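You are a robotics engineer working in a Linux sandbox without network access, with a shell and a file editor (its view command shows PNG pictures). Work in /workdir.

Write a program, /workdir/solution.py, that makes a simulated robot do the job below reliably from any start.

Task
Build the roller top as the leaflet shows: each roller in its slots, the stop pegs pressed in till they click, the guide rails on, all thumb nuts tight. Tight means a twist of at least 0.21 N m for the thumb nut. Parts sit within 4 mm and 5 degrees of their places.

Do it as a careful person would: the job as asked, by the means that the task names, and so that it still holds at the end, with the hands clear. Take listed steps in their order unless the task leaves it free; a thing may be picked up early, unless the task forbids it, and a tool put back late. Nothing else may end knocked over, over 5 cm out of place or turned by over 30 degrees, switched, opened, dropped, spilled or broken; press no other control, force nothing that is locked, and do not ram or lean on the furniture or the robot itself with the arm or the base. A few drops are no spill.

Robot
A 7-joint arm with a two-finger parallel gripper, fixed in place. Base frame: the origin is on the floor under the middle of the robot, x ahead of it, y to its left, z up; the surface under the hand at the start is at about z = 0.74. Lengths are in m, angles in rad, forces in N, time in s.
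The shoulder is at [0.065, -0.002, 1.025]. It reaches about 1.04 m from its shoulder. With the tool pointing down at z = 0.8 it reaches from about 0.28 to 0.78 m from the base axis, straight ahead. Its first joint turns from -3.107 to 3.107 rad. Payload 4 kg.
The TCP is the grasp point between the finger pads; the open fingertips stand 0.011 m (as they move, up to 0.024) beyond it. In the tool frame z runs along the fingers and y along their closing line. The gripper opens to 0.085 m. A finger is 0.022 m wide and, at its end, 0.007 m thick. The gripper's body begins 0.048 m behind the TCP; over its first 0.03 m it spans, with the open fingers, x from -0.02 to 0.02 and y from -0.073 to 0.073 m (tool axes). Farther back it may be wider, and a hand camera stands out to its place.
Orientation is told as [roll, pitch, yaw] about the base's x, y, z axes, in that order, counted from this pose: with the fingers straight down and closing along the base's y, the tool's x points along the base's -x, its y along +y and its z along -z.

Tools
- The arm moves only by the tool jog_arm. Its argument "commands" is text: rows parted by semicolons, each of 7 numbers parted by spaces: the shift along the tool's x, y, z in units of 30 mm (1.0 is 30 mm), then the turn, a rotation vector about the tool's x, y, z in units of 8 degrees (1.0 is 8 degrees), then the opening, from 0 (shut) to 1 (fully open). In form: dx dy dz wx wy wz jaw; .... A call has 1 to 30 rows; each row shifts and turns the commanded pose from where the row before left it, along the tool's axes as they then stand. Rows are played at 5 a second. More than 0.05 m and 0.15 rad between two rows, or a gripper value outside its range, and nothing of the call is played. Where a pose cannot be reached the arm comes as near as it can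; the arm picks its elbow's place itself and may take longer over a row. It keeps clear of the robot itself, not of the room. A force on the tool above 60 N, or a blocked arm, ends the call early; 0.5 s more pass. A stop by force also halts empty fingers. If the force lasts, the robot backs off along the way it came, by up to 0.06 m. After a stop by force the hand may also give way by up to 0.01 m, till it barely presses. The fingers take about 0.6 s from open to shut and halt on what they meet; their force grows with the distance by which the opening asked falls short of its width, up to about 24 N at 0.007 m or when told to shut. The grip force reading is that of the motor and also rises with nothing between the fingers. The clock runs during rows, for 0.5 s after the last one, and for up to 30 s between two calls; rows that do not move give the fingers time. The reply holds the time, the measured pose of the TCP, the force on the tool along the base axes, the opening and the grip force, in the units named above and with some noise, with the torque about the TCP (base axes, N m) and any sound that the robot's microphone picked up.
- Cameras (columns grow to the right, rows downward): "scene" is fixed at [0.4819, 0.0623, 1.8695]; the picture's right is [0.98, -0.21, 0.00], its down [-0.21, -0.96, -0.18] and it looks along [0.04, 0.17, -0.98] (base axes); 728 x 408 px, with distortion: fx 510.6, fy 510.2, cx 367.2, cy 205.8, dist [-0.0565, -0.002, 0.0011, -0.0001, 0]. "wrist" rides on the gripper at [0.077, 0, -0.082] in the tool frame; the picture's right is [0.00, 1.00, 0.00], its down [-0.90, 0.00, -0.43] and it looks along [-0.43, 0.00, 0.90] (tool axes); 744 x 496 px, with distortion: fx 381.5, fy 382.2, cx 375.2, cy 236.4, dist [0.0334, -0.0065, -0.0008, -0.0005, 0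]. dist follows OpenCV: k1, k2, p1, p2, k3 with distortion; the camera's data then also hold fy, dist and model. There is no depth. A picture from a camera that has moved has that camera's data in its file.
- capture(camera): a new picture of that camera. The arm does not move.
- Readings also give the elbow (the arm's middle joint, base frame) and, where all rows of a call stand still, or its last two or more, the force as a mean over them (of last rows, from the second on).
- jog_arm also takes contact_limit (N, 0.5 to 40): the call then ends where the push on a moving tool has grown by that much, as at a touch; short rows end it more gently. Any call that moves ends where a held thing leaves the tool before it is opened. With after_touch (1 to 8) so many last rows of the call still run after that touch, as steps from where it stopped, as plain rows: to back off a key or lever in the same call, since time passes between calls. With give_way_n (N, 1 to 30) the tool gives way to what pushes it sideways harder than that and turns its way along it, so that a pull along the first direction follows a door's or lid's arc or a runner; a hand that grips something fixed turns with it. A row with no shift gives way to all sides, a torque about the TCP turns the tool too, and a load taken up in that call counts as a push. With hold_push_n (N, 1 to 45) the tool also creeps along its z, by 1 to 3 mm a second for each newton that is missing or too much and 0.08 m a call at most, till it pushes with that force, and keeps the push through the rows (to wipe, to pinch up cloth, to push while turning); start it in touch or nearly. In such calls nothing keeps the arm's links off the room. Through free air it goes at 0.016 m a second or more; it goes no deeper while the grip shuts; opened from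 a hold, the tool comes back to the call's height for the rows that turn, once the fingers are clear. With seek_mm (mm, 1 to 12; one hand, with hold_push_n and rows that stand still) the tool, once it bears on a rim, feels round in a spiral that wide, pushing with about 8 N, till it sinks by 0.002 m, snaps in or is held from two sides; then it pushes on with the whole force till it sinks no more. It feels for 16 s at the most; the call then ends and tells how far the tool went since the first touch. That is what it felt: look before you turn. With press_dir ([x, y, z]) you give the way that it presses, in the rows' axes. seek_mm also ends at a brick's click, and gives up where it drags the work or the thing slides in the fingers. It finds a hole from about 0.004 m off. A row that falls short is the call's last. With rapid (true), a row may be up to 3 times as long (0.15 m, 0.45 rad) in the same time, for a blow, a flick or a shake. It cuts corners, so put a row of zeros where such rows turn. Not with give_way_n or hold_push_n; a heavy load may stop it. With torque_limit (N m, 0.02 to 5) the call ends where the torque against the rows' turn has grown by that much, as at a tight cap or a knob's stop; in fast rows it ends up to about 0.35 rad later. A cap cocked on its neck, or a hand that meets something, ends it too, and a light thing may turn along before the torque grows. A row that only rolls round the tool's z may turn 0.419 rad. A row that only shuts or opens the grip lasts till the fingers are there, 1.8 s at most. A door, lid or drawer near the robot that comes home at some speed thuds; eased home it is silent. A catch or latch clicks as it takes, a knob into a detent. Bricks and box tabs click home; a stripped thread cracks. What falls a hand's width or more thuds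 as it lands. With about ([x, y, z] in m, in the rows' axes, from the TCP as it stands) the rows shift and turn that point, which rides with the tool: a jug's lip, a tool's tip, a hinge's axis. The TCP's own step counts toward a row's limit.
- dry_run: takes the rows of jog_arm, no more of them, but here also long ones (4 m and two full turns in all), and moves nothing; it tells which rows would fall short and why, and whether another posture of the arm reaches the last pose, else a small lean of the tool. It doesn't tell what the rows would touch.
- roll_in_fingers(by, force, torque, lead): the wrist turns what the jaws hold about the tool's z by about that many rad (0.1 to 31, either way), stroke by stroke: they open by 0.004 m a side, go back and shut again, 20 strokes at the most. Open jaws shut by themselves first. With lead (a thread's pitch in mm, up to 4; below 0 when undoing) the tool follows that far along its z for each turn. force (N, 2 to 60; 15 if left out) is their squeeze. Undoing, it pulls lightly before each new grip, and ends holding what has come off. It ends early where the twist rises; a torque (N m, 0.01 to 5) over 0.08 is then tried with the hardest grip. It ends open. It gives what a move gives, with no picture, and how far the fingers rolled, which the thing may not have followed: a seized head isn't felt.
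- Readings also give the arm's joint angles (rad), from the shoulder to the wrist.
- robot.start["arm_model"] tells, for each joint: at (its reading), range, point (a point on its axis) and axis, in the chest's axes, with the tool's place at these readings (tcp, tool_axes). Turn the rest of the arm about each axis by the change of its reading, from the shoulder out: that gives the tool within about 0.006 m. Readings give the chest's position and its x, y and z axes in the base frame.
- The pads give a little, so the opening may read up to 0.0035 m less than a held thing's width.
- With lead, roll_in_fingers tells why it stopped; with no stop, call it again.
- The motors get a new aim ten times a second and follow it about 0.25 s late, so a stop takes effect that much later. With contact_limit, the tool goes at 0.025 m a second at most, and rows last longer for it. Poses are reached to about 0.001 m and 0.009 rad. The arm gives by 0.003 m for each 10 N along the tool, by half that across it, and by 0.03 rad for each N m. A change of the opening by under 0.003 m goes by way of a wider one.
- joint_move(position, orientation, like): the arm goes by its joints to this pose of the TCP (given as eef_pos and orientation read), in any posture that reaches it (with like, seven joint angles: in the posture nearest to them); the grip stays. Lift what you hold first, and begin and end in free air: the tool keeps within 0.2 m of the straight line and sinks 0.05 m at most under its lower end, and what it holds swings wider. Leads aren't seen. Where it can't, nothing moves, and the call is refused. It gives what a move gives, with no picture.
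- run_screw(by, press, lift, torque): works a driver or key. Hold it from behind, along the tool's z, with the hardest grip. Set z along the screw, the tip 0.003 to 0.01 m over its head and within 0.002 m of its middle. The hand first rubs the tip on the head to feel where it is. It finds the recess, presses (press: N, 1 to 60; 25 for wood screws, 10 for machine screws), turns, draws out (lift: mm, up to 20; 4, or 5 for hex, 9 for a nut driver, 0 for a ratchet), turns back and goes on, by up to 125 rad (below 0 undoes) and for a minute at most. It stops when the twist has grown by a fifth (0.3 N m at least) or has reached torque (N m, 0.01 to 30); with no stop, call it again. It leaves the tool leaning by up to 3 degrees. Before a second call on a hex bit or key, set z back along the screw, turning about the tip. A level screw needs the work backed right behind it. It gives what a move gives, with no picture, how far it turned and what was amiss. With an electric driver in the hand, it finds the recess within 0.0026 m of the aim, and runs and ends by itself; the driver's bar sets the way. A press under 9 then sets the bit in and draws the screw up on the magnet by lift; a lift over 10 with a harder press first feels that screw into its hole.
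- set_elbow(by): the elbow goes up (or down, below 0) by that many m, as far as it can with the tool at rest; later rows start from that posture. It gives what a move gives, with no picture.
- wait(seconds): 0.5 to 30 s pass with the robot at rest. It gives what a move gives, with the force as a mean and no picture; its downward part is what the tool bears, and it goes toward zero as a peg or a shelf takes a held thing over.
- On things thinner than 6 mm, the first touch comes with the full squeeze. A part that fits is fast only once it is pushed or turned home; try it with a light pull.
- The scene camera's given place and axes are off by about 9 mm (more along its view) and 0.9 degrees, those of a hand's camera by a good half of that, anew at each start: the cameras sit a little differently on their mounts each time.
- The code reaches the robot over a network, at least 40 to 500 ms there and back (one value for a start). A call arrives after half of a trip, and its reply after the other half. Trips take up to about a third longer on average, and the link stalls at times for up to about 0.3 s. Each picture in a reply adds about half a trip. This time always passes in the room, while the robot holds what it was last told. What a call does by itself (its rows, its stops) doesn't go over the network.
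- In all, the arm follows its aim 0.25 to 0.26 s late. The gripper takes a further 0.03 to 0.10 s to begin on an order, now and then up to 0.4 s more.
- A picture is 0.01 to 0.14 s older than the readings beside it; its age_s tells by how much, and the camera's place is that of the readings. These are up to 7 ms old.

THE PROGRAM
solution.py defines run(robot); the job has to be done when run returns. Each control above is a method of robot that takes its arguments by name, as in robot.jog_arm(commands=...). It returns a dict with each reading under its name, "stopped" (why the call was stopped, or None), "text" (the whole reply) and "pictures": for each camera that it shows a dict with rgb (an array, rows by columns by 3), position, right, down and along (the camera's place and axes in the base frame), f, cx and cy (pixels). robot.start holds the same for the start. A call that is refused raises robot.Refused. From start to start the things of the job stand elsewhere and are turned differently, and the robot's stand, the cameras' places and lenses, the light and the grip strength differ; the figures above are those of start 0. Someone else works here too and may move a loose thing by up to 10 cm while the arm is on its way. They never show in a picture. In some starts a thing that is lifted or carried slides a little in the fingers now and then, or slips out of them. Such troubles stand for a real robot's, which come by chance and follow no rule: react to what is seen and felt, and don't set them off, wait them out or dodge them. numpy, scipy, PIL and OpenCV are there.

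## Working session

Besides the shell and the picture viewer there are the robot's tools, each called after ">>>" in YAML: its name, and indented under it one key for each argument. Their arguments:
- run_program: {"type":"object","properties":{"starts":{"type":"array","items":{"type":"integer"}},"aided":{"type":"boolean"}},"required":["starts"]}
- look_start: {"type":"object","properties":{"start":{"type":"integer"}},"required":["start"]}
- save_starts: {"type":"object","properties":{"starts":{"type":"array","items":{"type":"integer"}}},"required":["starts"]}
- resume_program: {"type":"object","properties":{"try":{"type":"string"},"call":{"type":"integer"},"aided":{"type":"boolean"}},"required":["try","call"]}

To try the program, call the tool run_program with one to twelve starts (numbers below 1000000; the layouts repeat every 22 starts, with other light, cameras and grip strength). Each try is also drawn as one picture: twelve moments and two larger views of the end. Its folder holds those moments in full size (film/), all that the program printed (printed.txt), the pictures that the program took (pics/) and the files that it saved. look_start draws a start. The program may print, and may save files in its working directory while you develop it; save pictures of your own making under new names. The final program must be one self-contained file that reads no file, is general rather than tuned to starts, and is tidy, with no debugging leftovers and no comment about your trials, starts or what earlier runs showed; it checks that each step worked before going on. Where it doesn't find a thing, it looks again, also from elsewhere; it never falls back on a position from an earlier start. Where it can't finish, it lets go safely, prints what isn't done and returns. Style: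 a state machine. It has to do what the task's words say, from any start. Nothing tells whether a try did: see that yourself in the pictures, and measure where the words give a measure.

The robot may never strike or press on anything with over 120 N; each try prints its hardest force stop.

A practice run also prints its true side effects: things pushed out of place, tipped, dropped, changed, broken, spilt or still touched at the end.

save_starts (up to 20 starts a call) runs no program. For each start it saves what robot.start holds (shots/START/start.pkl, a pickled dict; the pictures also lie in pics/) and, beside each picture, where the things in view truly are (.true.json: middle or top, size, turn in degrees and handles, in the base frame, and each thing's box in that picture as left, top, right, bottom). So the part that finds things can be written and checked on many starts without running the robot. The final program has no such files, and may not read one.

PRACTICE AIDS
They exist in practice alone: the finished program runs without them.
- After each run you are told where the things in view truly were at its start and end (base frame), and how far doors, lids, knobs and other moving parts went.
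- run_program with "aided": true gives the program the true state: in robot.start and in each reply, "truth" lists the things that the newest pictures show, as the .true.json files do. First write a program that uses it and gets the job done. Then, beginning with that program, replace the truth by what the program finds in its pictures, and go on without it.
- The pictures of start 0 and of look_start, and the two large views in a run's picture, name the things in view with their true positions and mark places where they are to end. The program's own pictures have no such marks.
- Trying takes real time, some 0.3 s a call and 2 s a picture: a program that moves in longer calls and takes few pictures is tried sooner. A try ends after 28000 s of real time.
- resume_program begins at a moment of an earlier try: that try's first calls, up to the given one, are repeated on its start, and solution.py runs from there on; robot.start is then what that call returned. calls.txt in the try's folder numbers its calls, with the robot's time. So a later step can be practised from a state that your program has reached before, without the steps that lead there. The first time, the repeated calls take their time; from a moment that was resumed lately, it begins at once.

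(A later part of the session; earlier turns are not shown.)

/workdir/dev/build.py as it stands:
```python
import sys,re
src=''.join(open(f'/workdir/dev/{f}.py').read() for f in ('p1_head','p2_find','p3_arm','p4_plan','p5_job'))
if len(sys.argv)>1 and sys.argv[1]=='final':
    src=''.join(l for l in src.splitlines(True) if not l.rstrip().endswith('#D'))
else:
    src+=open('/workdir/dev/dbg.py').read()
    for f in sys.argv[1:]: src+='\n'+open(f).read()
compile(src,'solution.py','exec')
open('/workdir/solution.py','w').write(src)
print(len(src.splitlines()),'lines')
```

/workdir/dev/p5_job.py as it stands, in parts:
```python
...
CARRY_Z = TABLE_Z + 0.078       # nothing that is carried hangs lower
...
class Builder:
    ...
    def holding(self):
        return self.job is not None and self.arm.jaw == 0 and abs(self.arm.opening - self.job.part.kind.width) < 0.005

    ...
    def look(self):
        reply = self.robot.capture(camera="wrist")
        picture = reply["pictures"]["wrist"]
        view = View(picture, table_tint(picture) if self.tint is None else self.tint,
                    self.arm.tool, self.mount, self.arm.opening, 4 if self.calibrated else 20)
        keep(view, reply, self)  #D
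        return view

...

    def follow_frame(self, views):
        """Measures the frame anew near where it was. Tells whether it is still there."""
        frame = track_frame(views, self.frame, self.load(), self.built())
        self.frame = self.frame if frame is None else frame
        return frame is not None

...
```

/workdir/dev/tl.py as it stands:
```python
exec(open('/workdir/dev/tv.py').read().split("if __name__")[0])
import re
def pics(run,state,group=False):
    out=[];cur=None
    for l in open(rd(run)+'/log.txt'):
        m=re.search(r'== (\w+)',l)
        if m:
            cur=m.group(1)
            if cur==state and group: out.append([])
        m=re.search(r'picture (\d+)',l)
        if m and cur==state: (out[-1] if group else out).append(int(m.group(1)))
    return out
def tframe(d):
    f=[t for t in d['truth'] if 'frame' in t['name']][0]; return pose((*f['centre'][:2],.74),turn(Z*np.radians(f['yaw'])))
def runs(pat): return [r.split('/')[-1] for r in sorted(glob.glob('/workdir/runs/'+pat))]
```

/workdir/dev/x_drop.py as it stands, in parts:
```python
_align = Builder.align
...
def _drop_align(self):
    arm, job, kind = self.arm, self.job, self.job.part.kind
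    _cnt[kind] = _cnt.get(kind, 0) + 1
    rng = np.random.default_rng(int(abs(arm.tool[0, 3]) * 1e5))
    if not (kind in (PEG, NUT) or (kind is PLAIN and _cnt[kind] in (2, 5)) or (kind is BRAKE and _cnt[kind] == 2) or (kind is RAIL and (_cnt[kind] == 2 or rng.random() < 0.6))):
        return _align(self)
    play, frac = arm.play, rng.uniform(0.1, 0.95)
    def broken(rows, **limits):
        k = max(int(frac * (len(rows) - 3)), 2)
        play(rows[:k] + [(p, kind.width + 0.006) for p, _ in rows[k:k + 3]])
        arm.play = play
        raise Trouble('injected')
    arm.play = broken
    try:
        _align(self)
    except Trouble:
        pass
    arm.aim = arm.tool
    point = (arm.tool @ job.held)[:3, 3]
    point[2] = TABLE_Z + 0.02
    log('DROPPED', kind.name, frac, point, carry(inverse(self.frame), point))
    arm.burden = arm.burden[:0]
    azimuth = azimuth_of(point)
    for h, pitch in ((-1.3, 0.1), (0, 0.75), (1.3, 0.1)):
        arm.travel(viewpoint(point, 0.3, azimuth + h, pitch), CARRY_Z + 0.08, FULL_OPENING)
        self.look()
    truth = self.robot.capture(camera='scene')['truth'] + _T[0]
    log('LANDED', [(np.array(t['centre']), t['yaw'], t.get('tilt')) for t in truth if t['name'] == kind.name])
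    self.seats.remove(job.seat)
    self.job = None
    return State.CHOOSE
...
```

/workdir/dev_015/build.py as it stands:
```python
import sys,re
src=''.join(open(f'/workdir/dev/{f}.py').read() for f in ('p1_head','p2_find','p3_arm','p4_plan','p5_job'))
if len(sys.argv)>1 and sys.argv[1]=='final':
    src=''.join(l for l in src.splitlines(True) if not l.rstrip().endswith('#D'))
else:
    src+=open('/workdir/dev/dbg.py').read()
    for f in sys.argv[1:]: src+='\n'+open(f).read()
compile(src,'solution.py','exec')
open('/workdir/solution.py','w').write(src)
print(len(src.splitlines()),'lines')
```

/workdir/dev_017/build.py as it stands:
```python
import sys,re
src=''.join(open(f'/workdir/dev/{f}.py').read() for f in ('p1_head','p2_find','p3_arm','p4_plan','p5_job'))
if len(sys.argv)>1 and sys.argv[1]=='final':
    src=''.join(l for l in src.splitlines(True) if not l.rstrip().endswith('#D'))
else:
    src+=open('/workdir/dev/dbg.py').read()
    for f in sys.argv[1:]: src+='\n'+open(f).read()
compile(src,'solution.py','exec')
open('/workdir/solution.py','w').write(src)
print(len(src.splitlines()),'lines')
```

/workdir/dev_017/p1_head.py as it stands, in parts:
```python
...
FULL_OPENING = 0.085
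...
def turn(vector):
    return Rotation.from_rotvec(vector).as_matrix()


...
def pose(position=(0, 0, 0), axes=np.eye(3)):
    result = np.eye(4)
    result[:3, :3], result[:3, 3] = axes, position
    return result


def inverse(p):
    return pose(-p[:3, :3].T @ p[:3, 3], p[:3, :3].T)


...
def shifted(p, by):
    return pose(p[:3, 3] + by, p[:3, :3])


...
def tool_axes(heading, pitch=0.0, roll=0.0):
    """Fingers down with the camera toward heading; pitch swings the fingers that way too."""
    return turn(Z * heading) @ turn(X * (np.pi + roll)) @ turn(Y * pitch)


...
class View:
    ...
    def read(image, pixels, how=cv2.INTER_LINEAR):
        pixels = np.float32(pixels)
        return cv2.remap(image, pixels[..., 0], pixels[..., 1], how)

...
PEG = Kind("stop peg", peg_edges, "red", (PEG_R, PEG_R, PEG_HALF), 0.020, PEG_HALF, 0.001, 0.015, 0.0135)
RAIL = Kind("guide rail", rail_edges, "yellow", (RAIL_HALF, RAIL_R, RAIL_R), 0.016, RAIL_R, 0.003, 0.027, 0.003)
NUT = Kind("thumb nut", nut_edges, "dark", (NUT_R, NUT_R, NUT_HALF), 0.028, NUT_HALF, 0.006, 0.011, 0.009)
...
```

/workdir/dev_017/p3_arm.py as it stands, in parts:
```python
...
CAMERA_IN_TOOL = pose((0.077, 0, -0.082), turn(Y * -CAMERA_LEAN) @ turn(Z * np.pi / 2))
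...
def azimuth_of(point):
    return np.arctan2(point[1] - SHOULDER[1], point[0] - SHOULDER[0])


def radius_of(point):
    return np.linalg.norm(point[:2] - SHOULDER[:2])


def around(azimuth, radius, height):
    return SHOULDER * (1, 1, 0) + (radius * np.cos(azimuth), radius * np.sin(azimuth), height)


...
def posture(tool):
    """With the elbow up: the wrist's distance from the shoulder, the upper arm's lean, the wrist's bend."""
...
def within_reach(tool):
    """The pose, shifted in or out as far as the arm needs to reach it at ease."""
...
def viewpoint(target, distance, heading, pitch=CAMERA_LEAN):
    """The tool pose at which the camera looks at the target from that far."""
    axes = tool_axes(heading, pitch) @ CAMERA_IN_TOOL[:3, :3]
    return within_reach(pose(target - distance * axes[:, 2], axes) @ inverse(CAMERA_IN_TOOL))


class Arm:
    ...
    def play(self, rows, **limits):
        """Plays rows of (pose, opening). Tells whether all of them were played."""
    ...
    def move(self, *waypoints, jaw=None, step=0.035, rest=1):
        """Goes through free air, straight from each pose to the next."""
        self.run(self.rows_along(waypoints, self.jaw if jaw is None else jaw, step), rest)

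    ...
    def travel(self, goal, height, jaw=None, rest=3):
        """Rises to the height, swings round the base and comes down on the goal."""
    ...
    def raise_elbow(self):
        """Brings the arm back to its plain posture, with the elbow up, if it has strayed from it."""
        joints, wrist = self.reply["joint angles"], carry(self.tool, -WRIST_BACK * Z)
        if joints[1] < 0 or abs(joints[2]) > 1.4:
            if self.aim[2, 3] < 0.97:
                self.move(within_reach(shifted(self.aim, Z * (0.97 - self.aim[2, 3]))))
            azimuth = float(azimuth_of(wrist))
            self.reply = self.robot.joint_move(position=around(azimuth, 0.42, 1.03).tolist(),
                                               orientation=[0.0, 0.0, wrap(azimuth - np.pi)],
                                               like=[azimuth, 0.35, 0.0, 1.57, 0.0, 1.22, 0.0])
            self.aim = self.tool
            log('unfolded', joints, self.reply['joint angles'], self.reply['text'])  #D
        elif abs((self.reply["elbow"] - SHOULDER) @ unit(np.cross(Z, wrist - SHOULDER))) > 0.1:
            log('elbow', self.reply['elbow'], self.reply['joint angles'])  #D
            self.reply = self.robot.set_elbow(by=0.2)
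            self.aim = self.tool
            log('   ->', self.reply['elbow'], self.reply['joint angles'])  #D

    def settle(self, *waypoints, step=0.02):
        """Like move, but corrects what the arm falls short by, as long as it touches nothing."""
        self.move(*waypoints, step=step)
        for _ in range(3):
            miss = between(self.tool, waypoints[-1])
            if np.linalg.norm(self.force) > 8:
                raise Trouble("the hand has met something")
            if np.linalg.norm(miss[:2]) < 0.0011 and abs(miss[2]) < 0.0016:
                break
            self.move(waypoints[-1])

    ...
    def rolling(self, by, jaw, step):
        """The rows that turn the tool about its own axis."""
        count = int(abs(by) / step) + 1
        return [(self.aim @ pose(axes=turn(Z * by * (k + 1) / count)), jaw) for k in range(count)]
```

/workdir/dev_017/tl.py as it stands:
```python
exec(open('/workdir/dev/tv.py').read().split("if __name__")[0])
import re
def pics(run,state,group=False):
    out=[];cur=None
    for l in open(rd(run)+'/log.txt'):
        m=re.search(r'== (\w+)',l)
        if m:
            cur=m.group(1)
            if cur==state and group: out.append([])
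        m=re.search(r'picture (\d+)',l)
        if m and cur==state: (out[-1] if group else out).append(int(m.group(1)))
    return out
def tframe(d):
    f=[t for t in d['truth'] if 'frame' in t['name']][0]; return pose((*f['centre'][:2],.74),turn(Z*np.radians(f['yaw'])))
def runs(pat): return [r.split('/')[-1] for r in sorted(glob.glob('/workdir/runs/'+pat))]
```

View /workdir/dev/v/a.png

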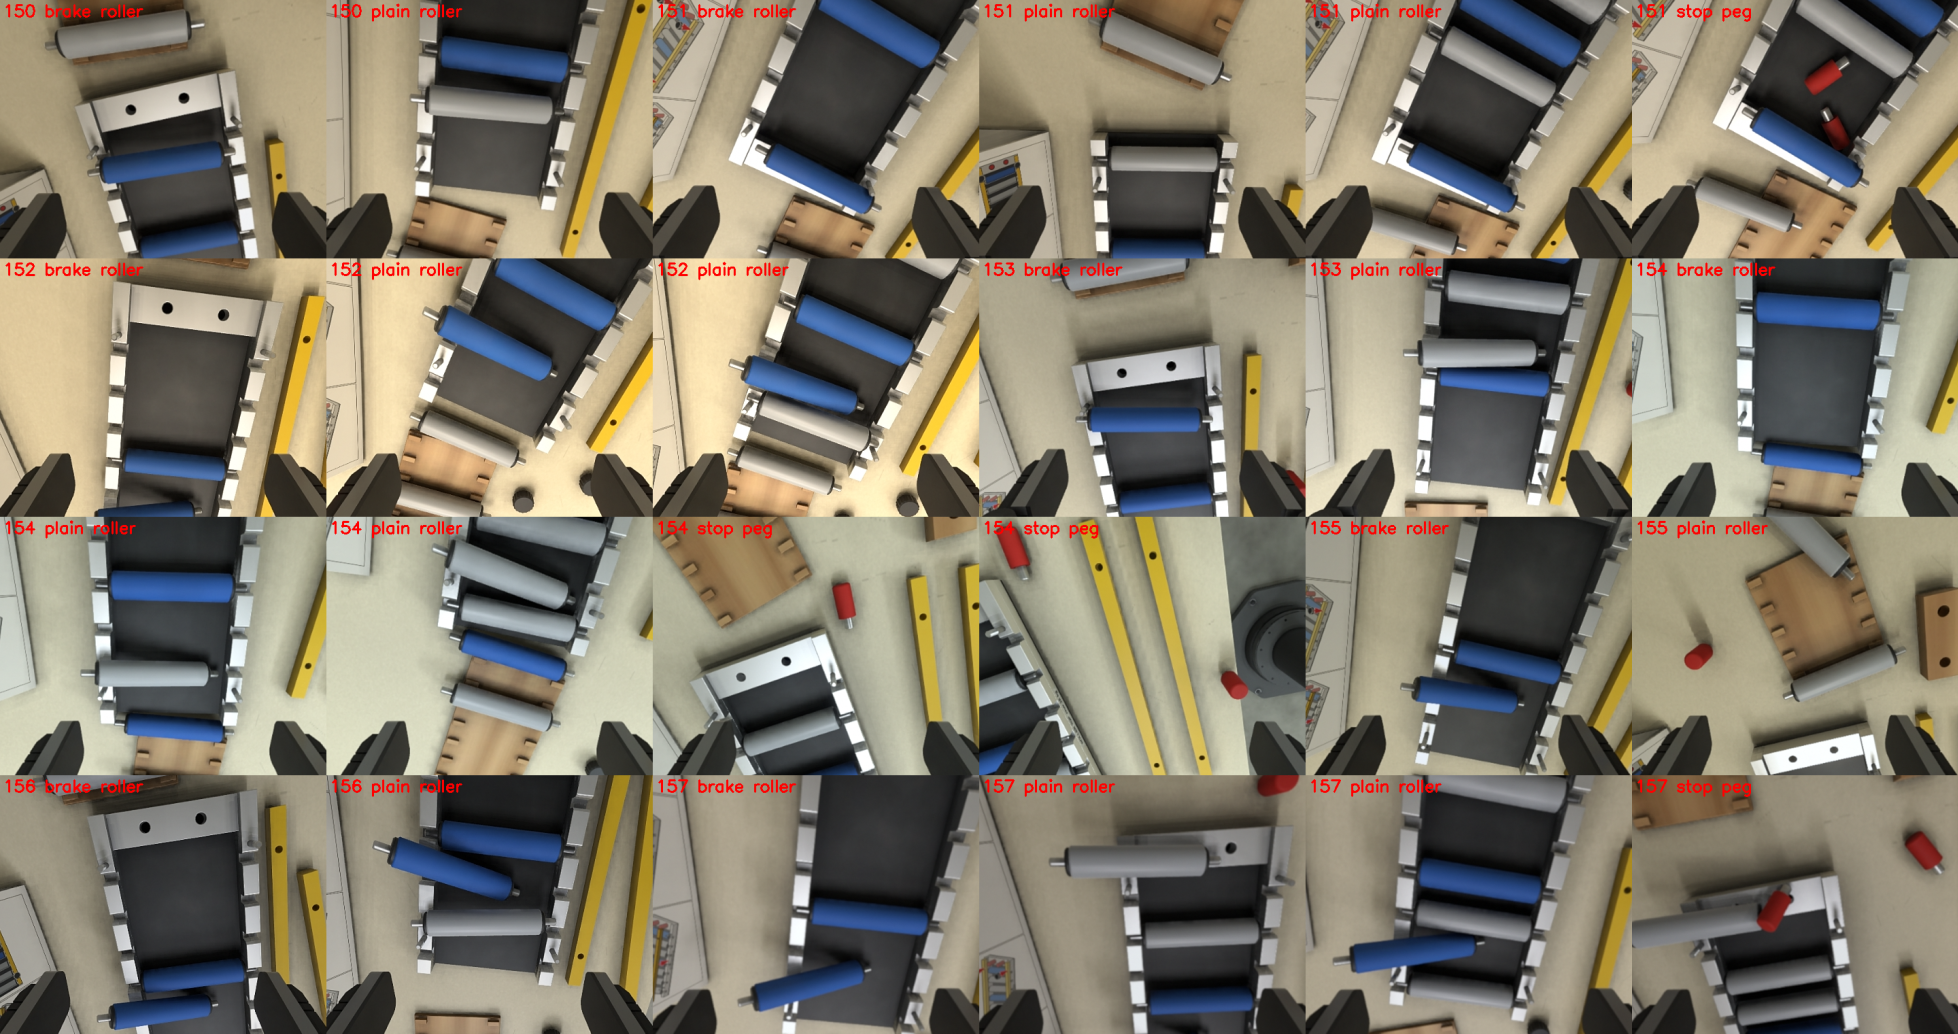

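View /workdir/dev/v/b.png

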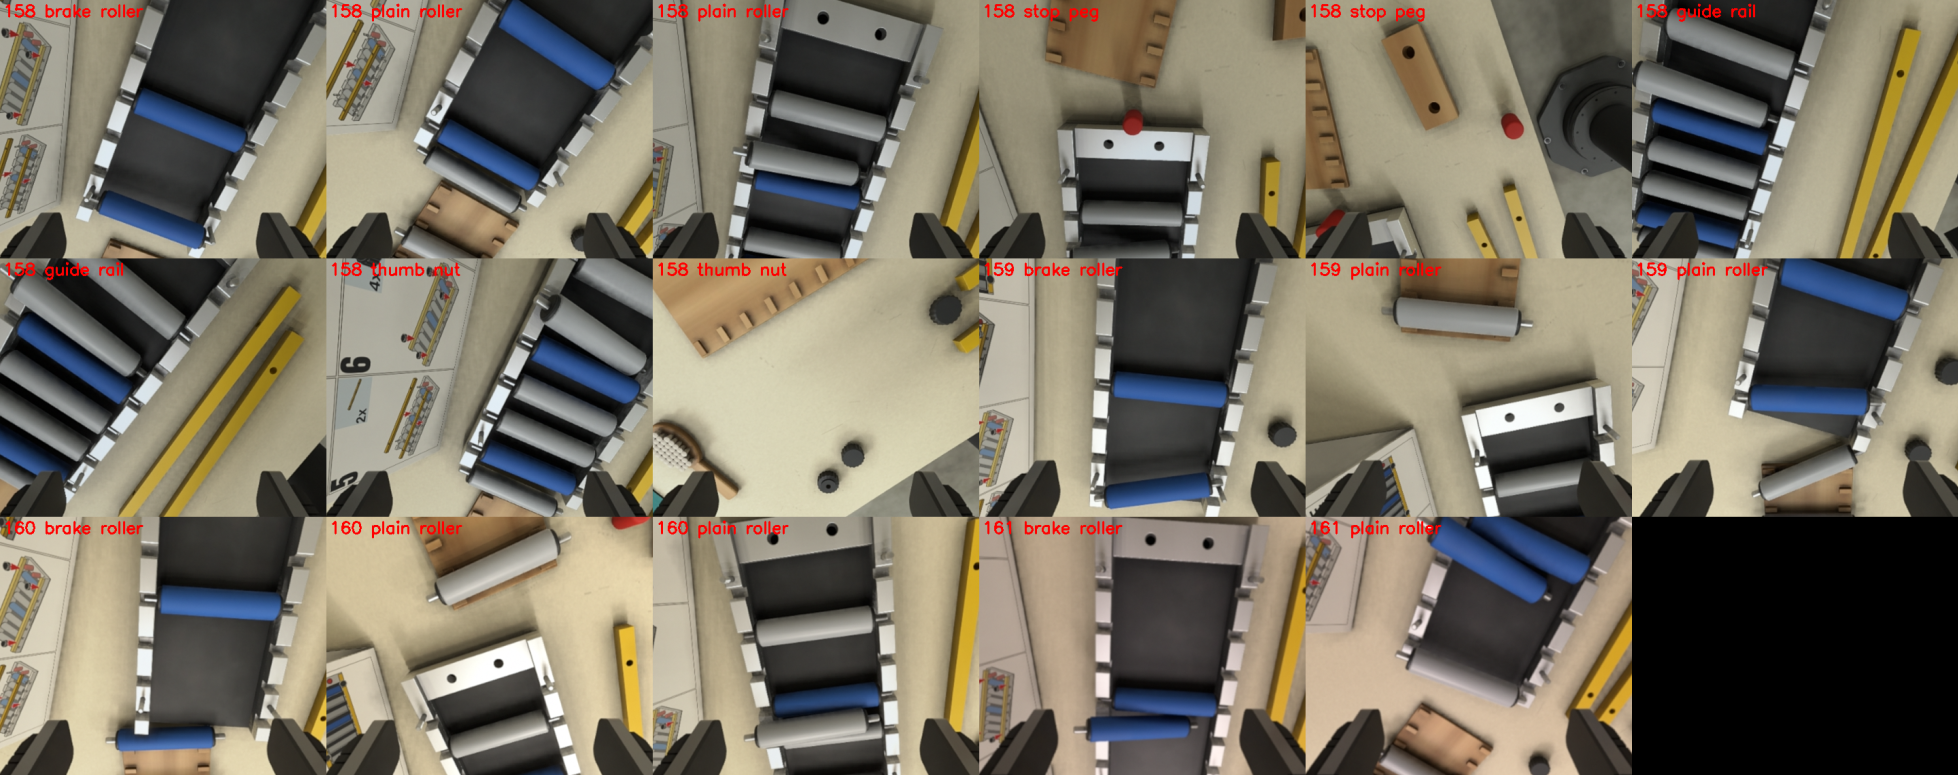

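```bash
cd /workdir && cat > dev/ed.py <<'E'
def sub(f,a,b):
    f='/workdir/dev/'+{'1':'p1_head','2':'p2_find','3':'p3_arm','4':'p4_plan','5':'p5_job'}.get(f,f)+'.py'
    s=open(f).read(); assert s.count(a)==1,(f,s.count(a),a); open(f,'w').write(s.replace(a,b))
def cut(f,a,z,b):
    """replace from a up to (not including) z"""
    f='/workdir/dev/'+{'1':'p1_head','2':'p2_find','3':'p3_arm','4':'p4_plan','5':'p5_job'}.get(f,f)+'.py'
    s=open(f).read(); assert s.count(a)==1,(f,s.count(a),a); i=s.index(a); j=s.index(z,i+1) if z else len(s)
    open(f,'w').write(s[:i]+b+s[j:])
E
python3 - <<'E'
exec(open('/workdir/dev/ed.py').read())
sub('3','''        if joints[1] < 0 or abs(joints[2]) > 1.4:
            if self.aim[2, 3] < 0.97:
                self.move(within_reach(shifted(self.aim, Z * (0.97 - self.aim[2, 3]))))
''','''        if joints[1] < 0 or abs(joints[2]) > 1.4 or abs(joints[4]) > 1.9:
            if self.aim[2, 3] < 0.97:
                eased = self.aim @ pose(axes=turn(Z * 0.2 * joints[6]))
                self.move(within_reach(shifted(eased, Z * (0.97 - self.aim[2, 3]))))
''')
sub('3','''    def settle(self,''','''    def come_to_rest(self):
        """Aims at where the tool is, and rolls the last joint off its end stop if it has got there."""
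        self.aim, joint = self.tool, self.reply["joint angles"][6]
        if abs(joint) > 2.95:
            self.play(self.rolling(0.2 * np.sign(joint), self.jaw, 0.1))
            self.aim = self.tool

    def settle(self,''')
sub('5','''        arm.aim = arm.tool
        if self.holding():
            job.misses''','''        arm.come_to_rest()
        if self.holding():
            job.misses''')
sub('5','''    def follow_frame(self, views):''','''    def look_round(self, point):
        """Three close views of a point, from different sides."""
        views = []
        for heading, pitch in ((-1.3, 0.1), (0, 0.0 if radius_of(point) < 0.68 else 0.65), (1.3, 0.1)):
            self.arm.travel(viewpoint(point, 0.3, azimuth_of(point) + heading, pitch), CARRY_Z + 0.08, FULL_OPENING)
            views.append(self.look())
        return views

    def follow_frame(self, views):''')
s=open('/workdir/dev/x_drop.py').read()
a=s.index("    if not (kind in (PEG"); b=s.index("        return _align(self)")
s=s[:a]+"    if not hasattr(self, '_all'): self._all = rng.random() < 0.6\n    if not (kind is NUT or (kind in (PEG, RAIL) and self._all)):\n"+s[b:]
a=s.index("    azimuth = azimuth_of(point)"); b=s.index("    truth = self")
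s=s[:a]+"    self.look_round(point)\n"+s[b:]
s=s.replace("rng.uniform(0.1, 0.95)","rng.uniform(0.2, 0.95)")
open('/workdir/dev/x_drop.py','w').write(s)
E
python3 - <<'E'
exec(open('/workdir/dev/tl.py').read())
for r in (0.35,0.45,0.55,0.67,0.69,0.8):
    p=around(0,r,.76)
    print(r,[(np.round(posture(t:=viewpoint(p,.3,h,pi)),2), np.round(np.linalg.norm(t[:3,3]-(pose(p-.3*(a:=tool_axes(h,pi)@CAMERA_IN_TOOL[:3,:3])[:,2],a)@inverse(CAMERA_IN_TOOL))[:3,3]),3)) for h,pi in ((1.3,.1),(0,0 if r<.68 else .65))])
E
python3 dev/build.py dev/x_drop.py
```

```text
0.35 [(array([0.45, 0.28, 0.98]), np.float64(0.033)), (array([0.46, 0.33, 1.02]), np.float64(0.0))]
0.45 [(array([0.51, 0.42, 1.05]), np.float64(0.0)), (array([0.55, 0.54, 1.15]), np.float64(0.0))]
0.55 [(array([0.6 , 0.64, 1.22]), np.float64(0.0)), (array([0.65, 0.78, 1.36]), np.float64(0.0))]
0.67 [(array([0.71, 1.01, 1.58]), np.float64(0.0)), (array([0.72, 1.1 , 1.7 ]), np.float64(0.036))]
0.69 [(array([0.72, 1.09, 1.67]), np.float64(0.006)), (array([0.46, 0.48, 0.19]), np.float64(0.0))]
0.8 [(array([0.72, 1.08, 1.67]), np.float64(0.117)), (array([0.56, 0.69, 0.39]), np.float64(0.0))]
1666 lines
```

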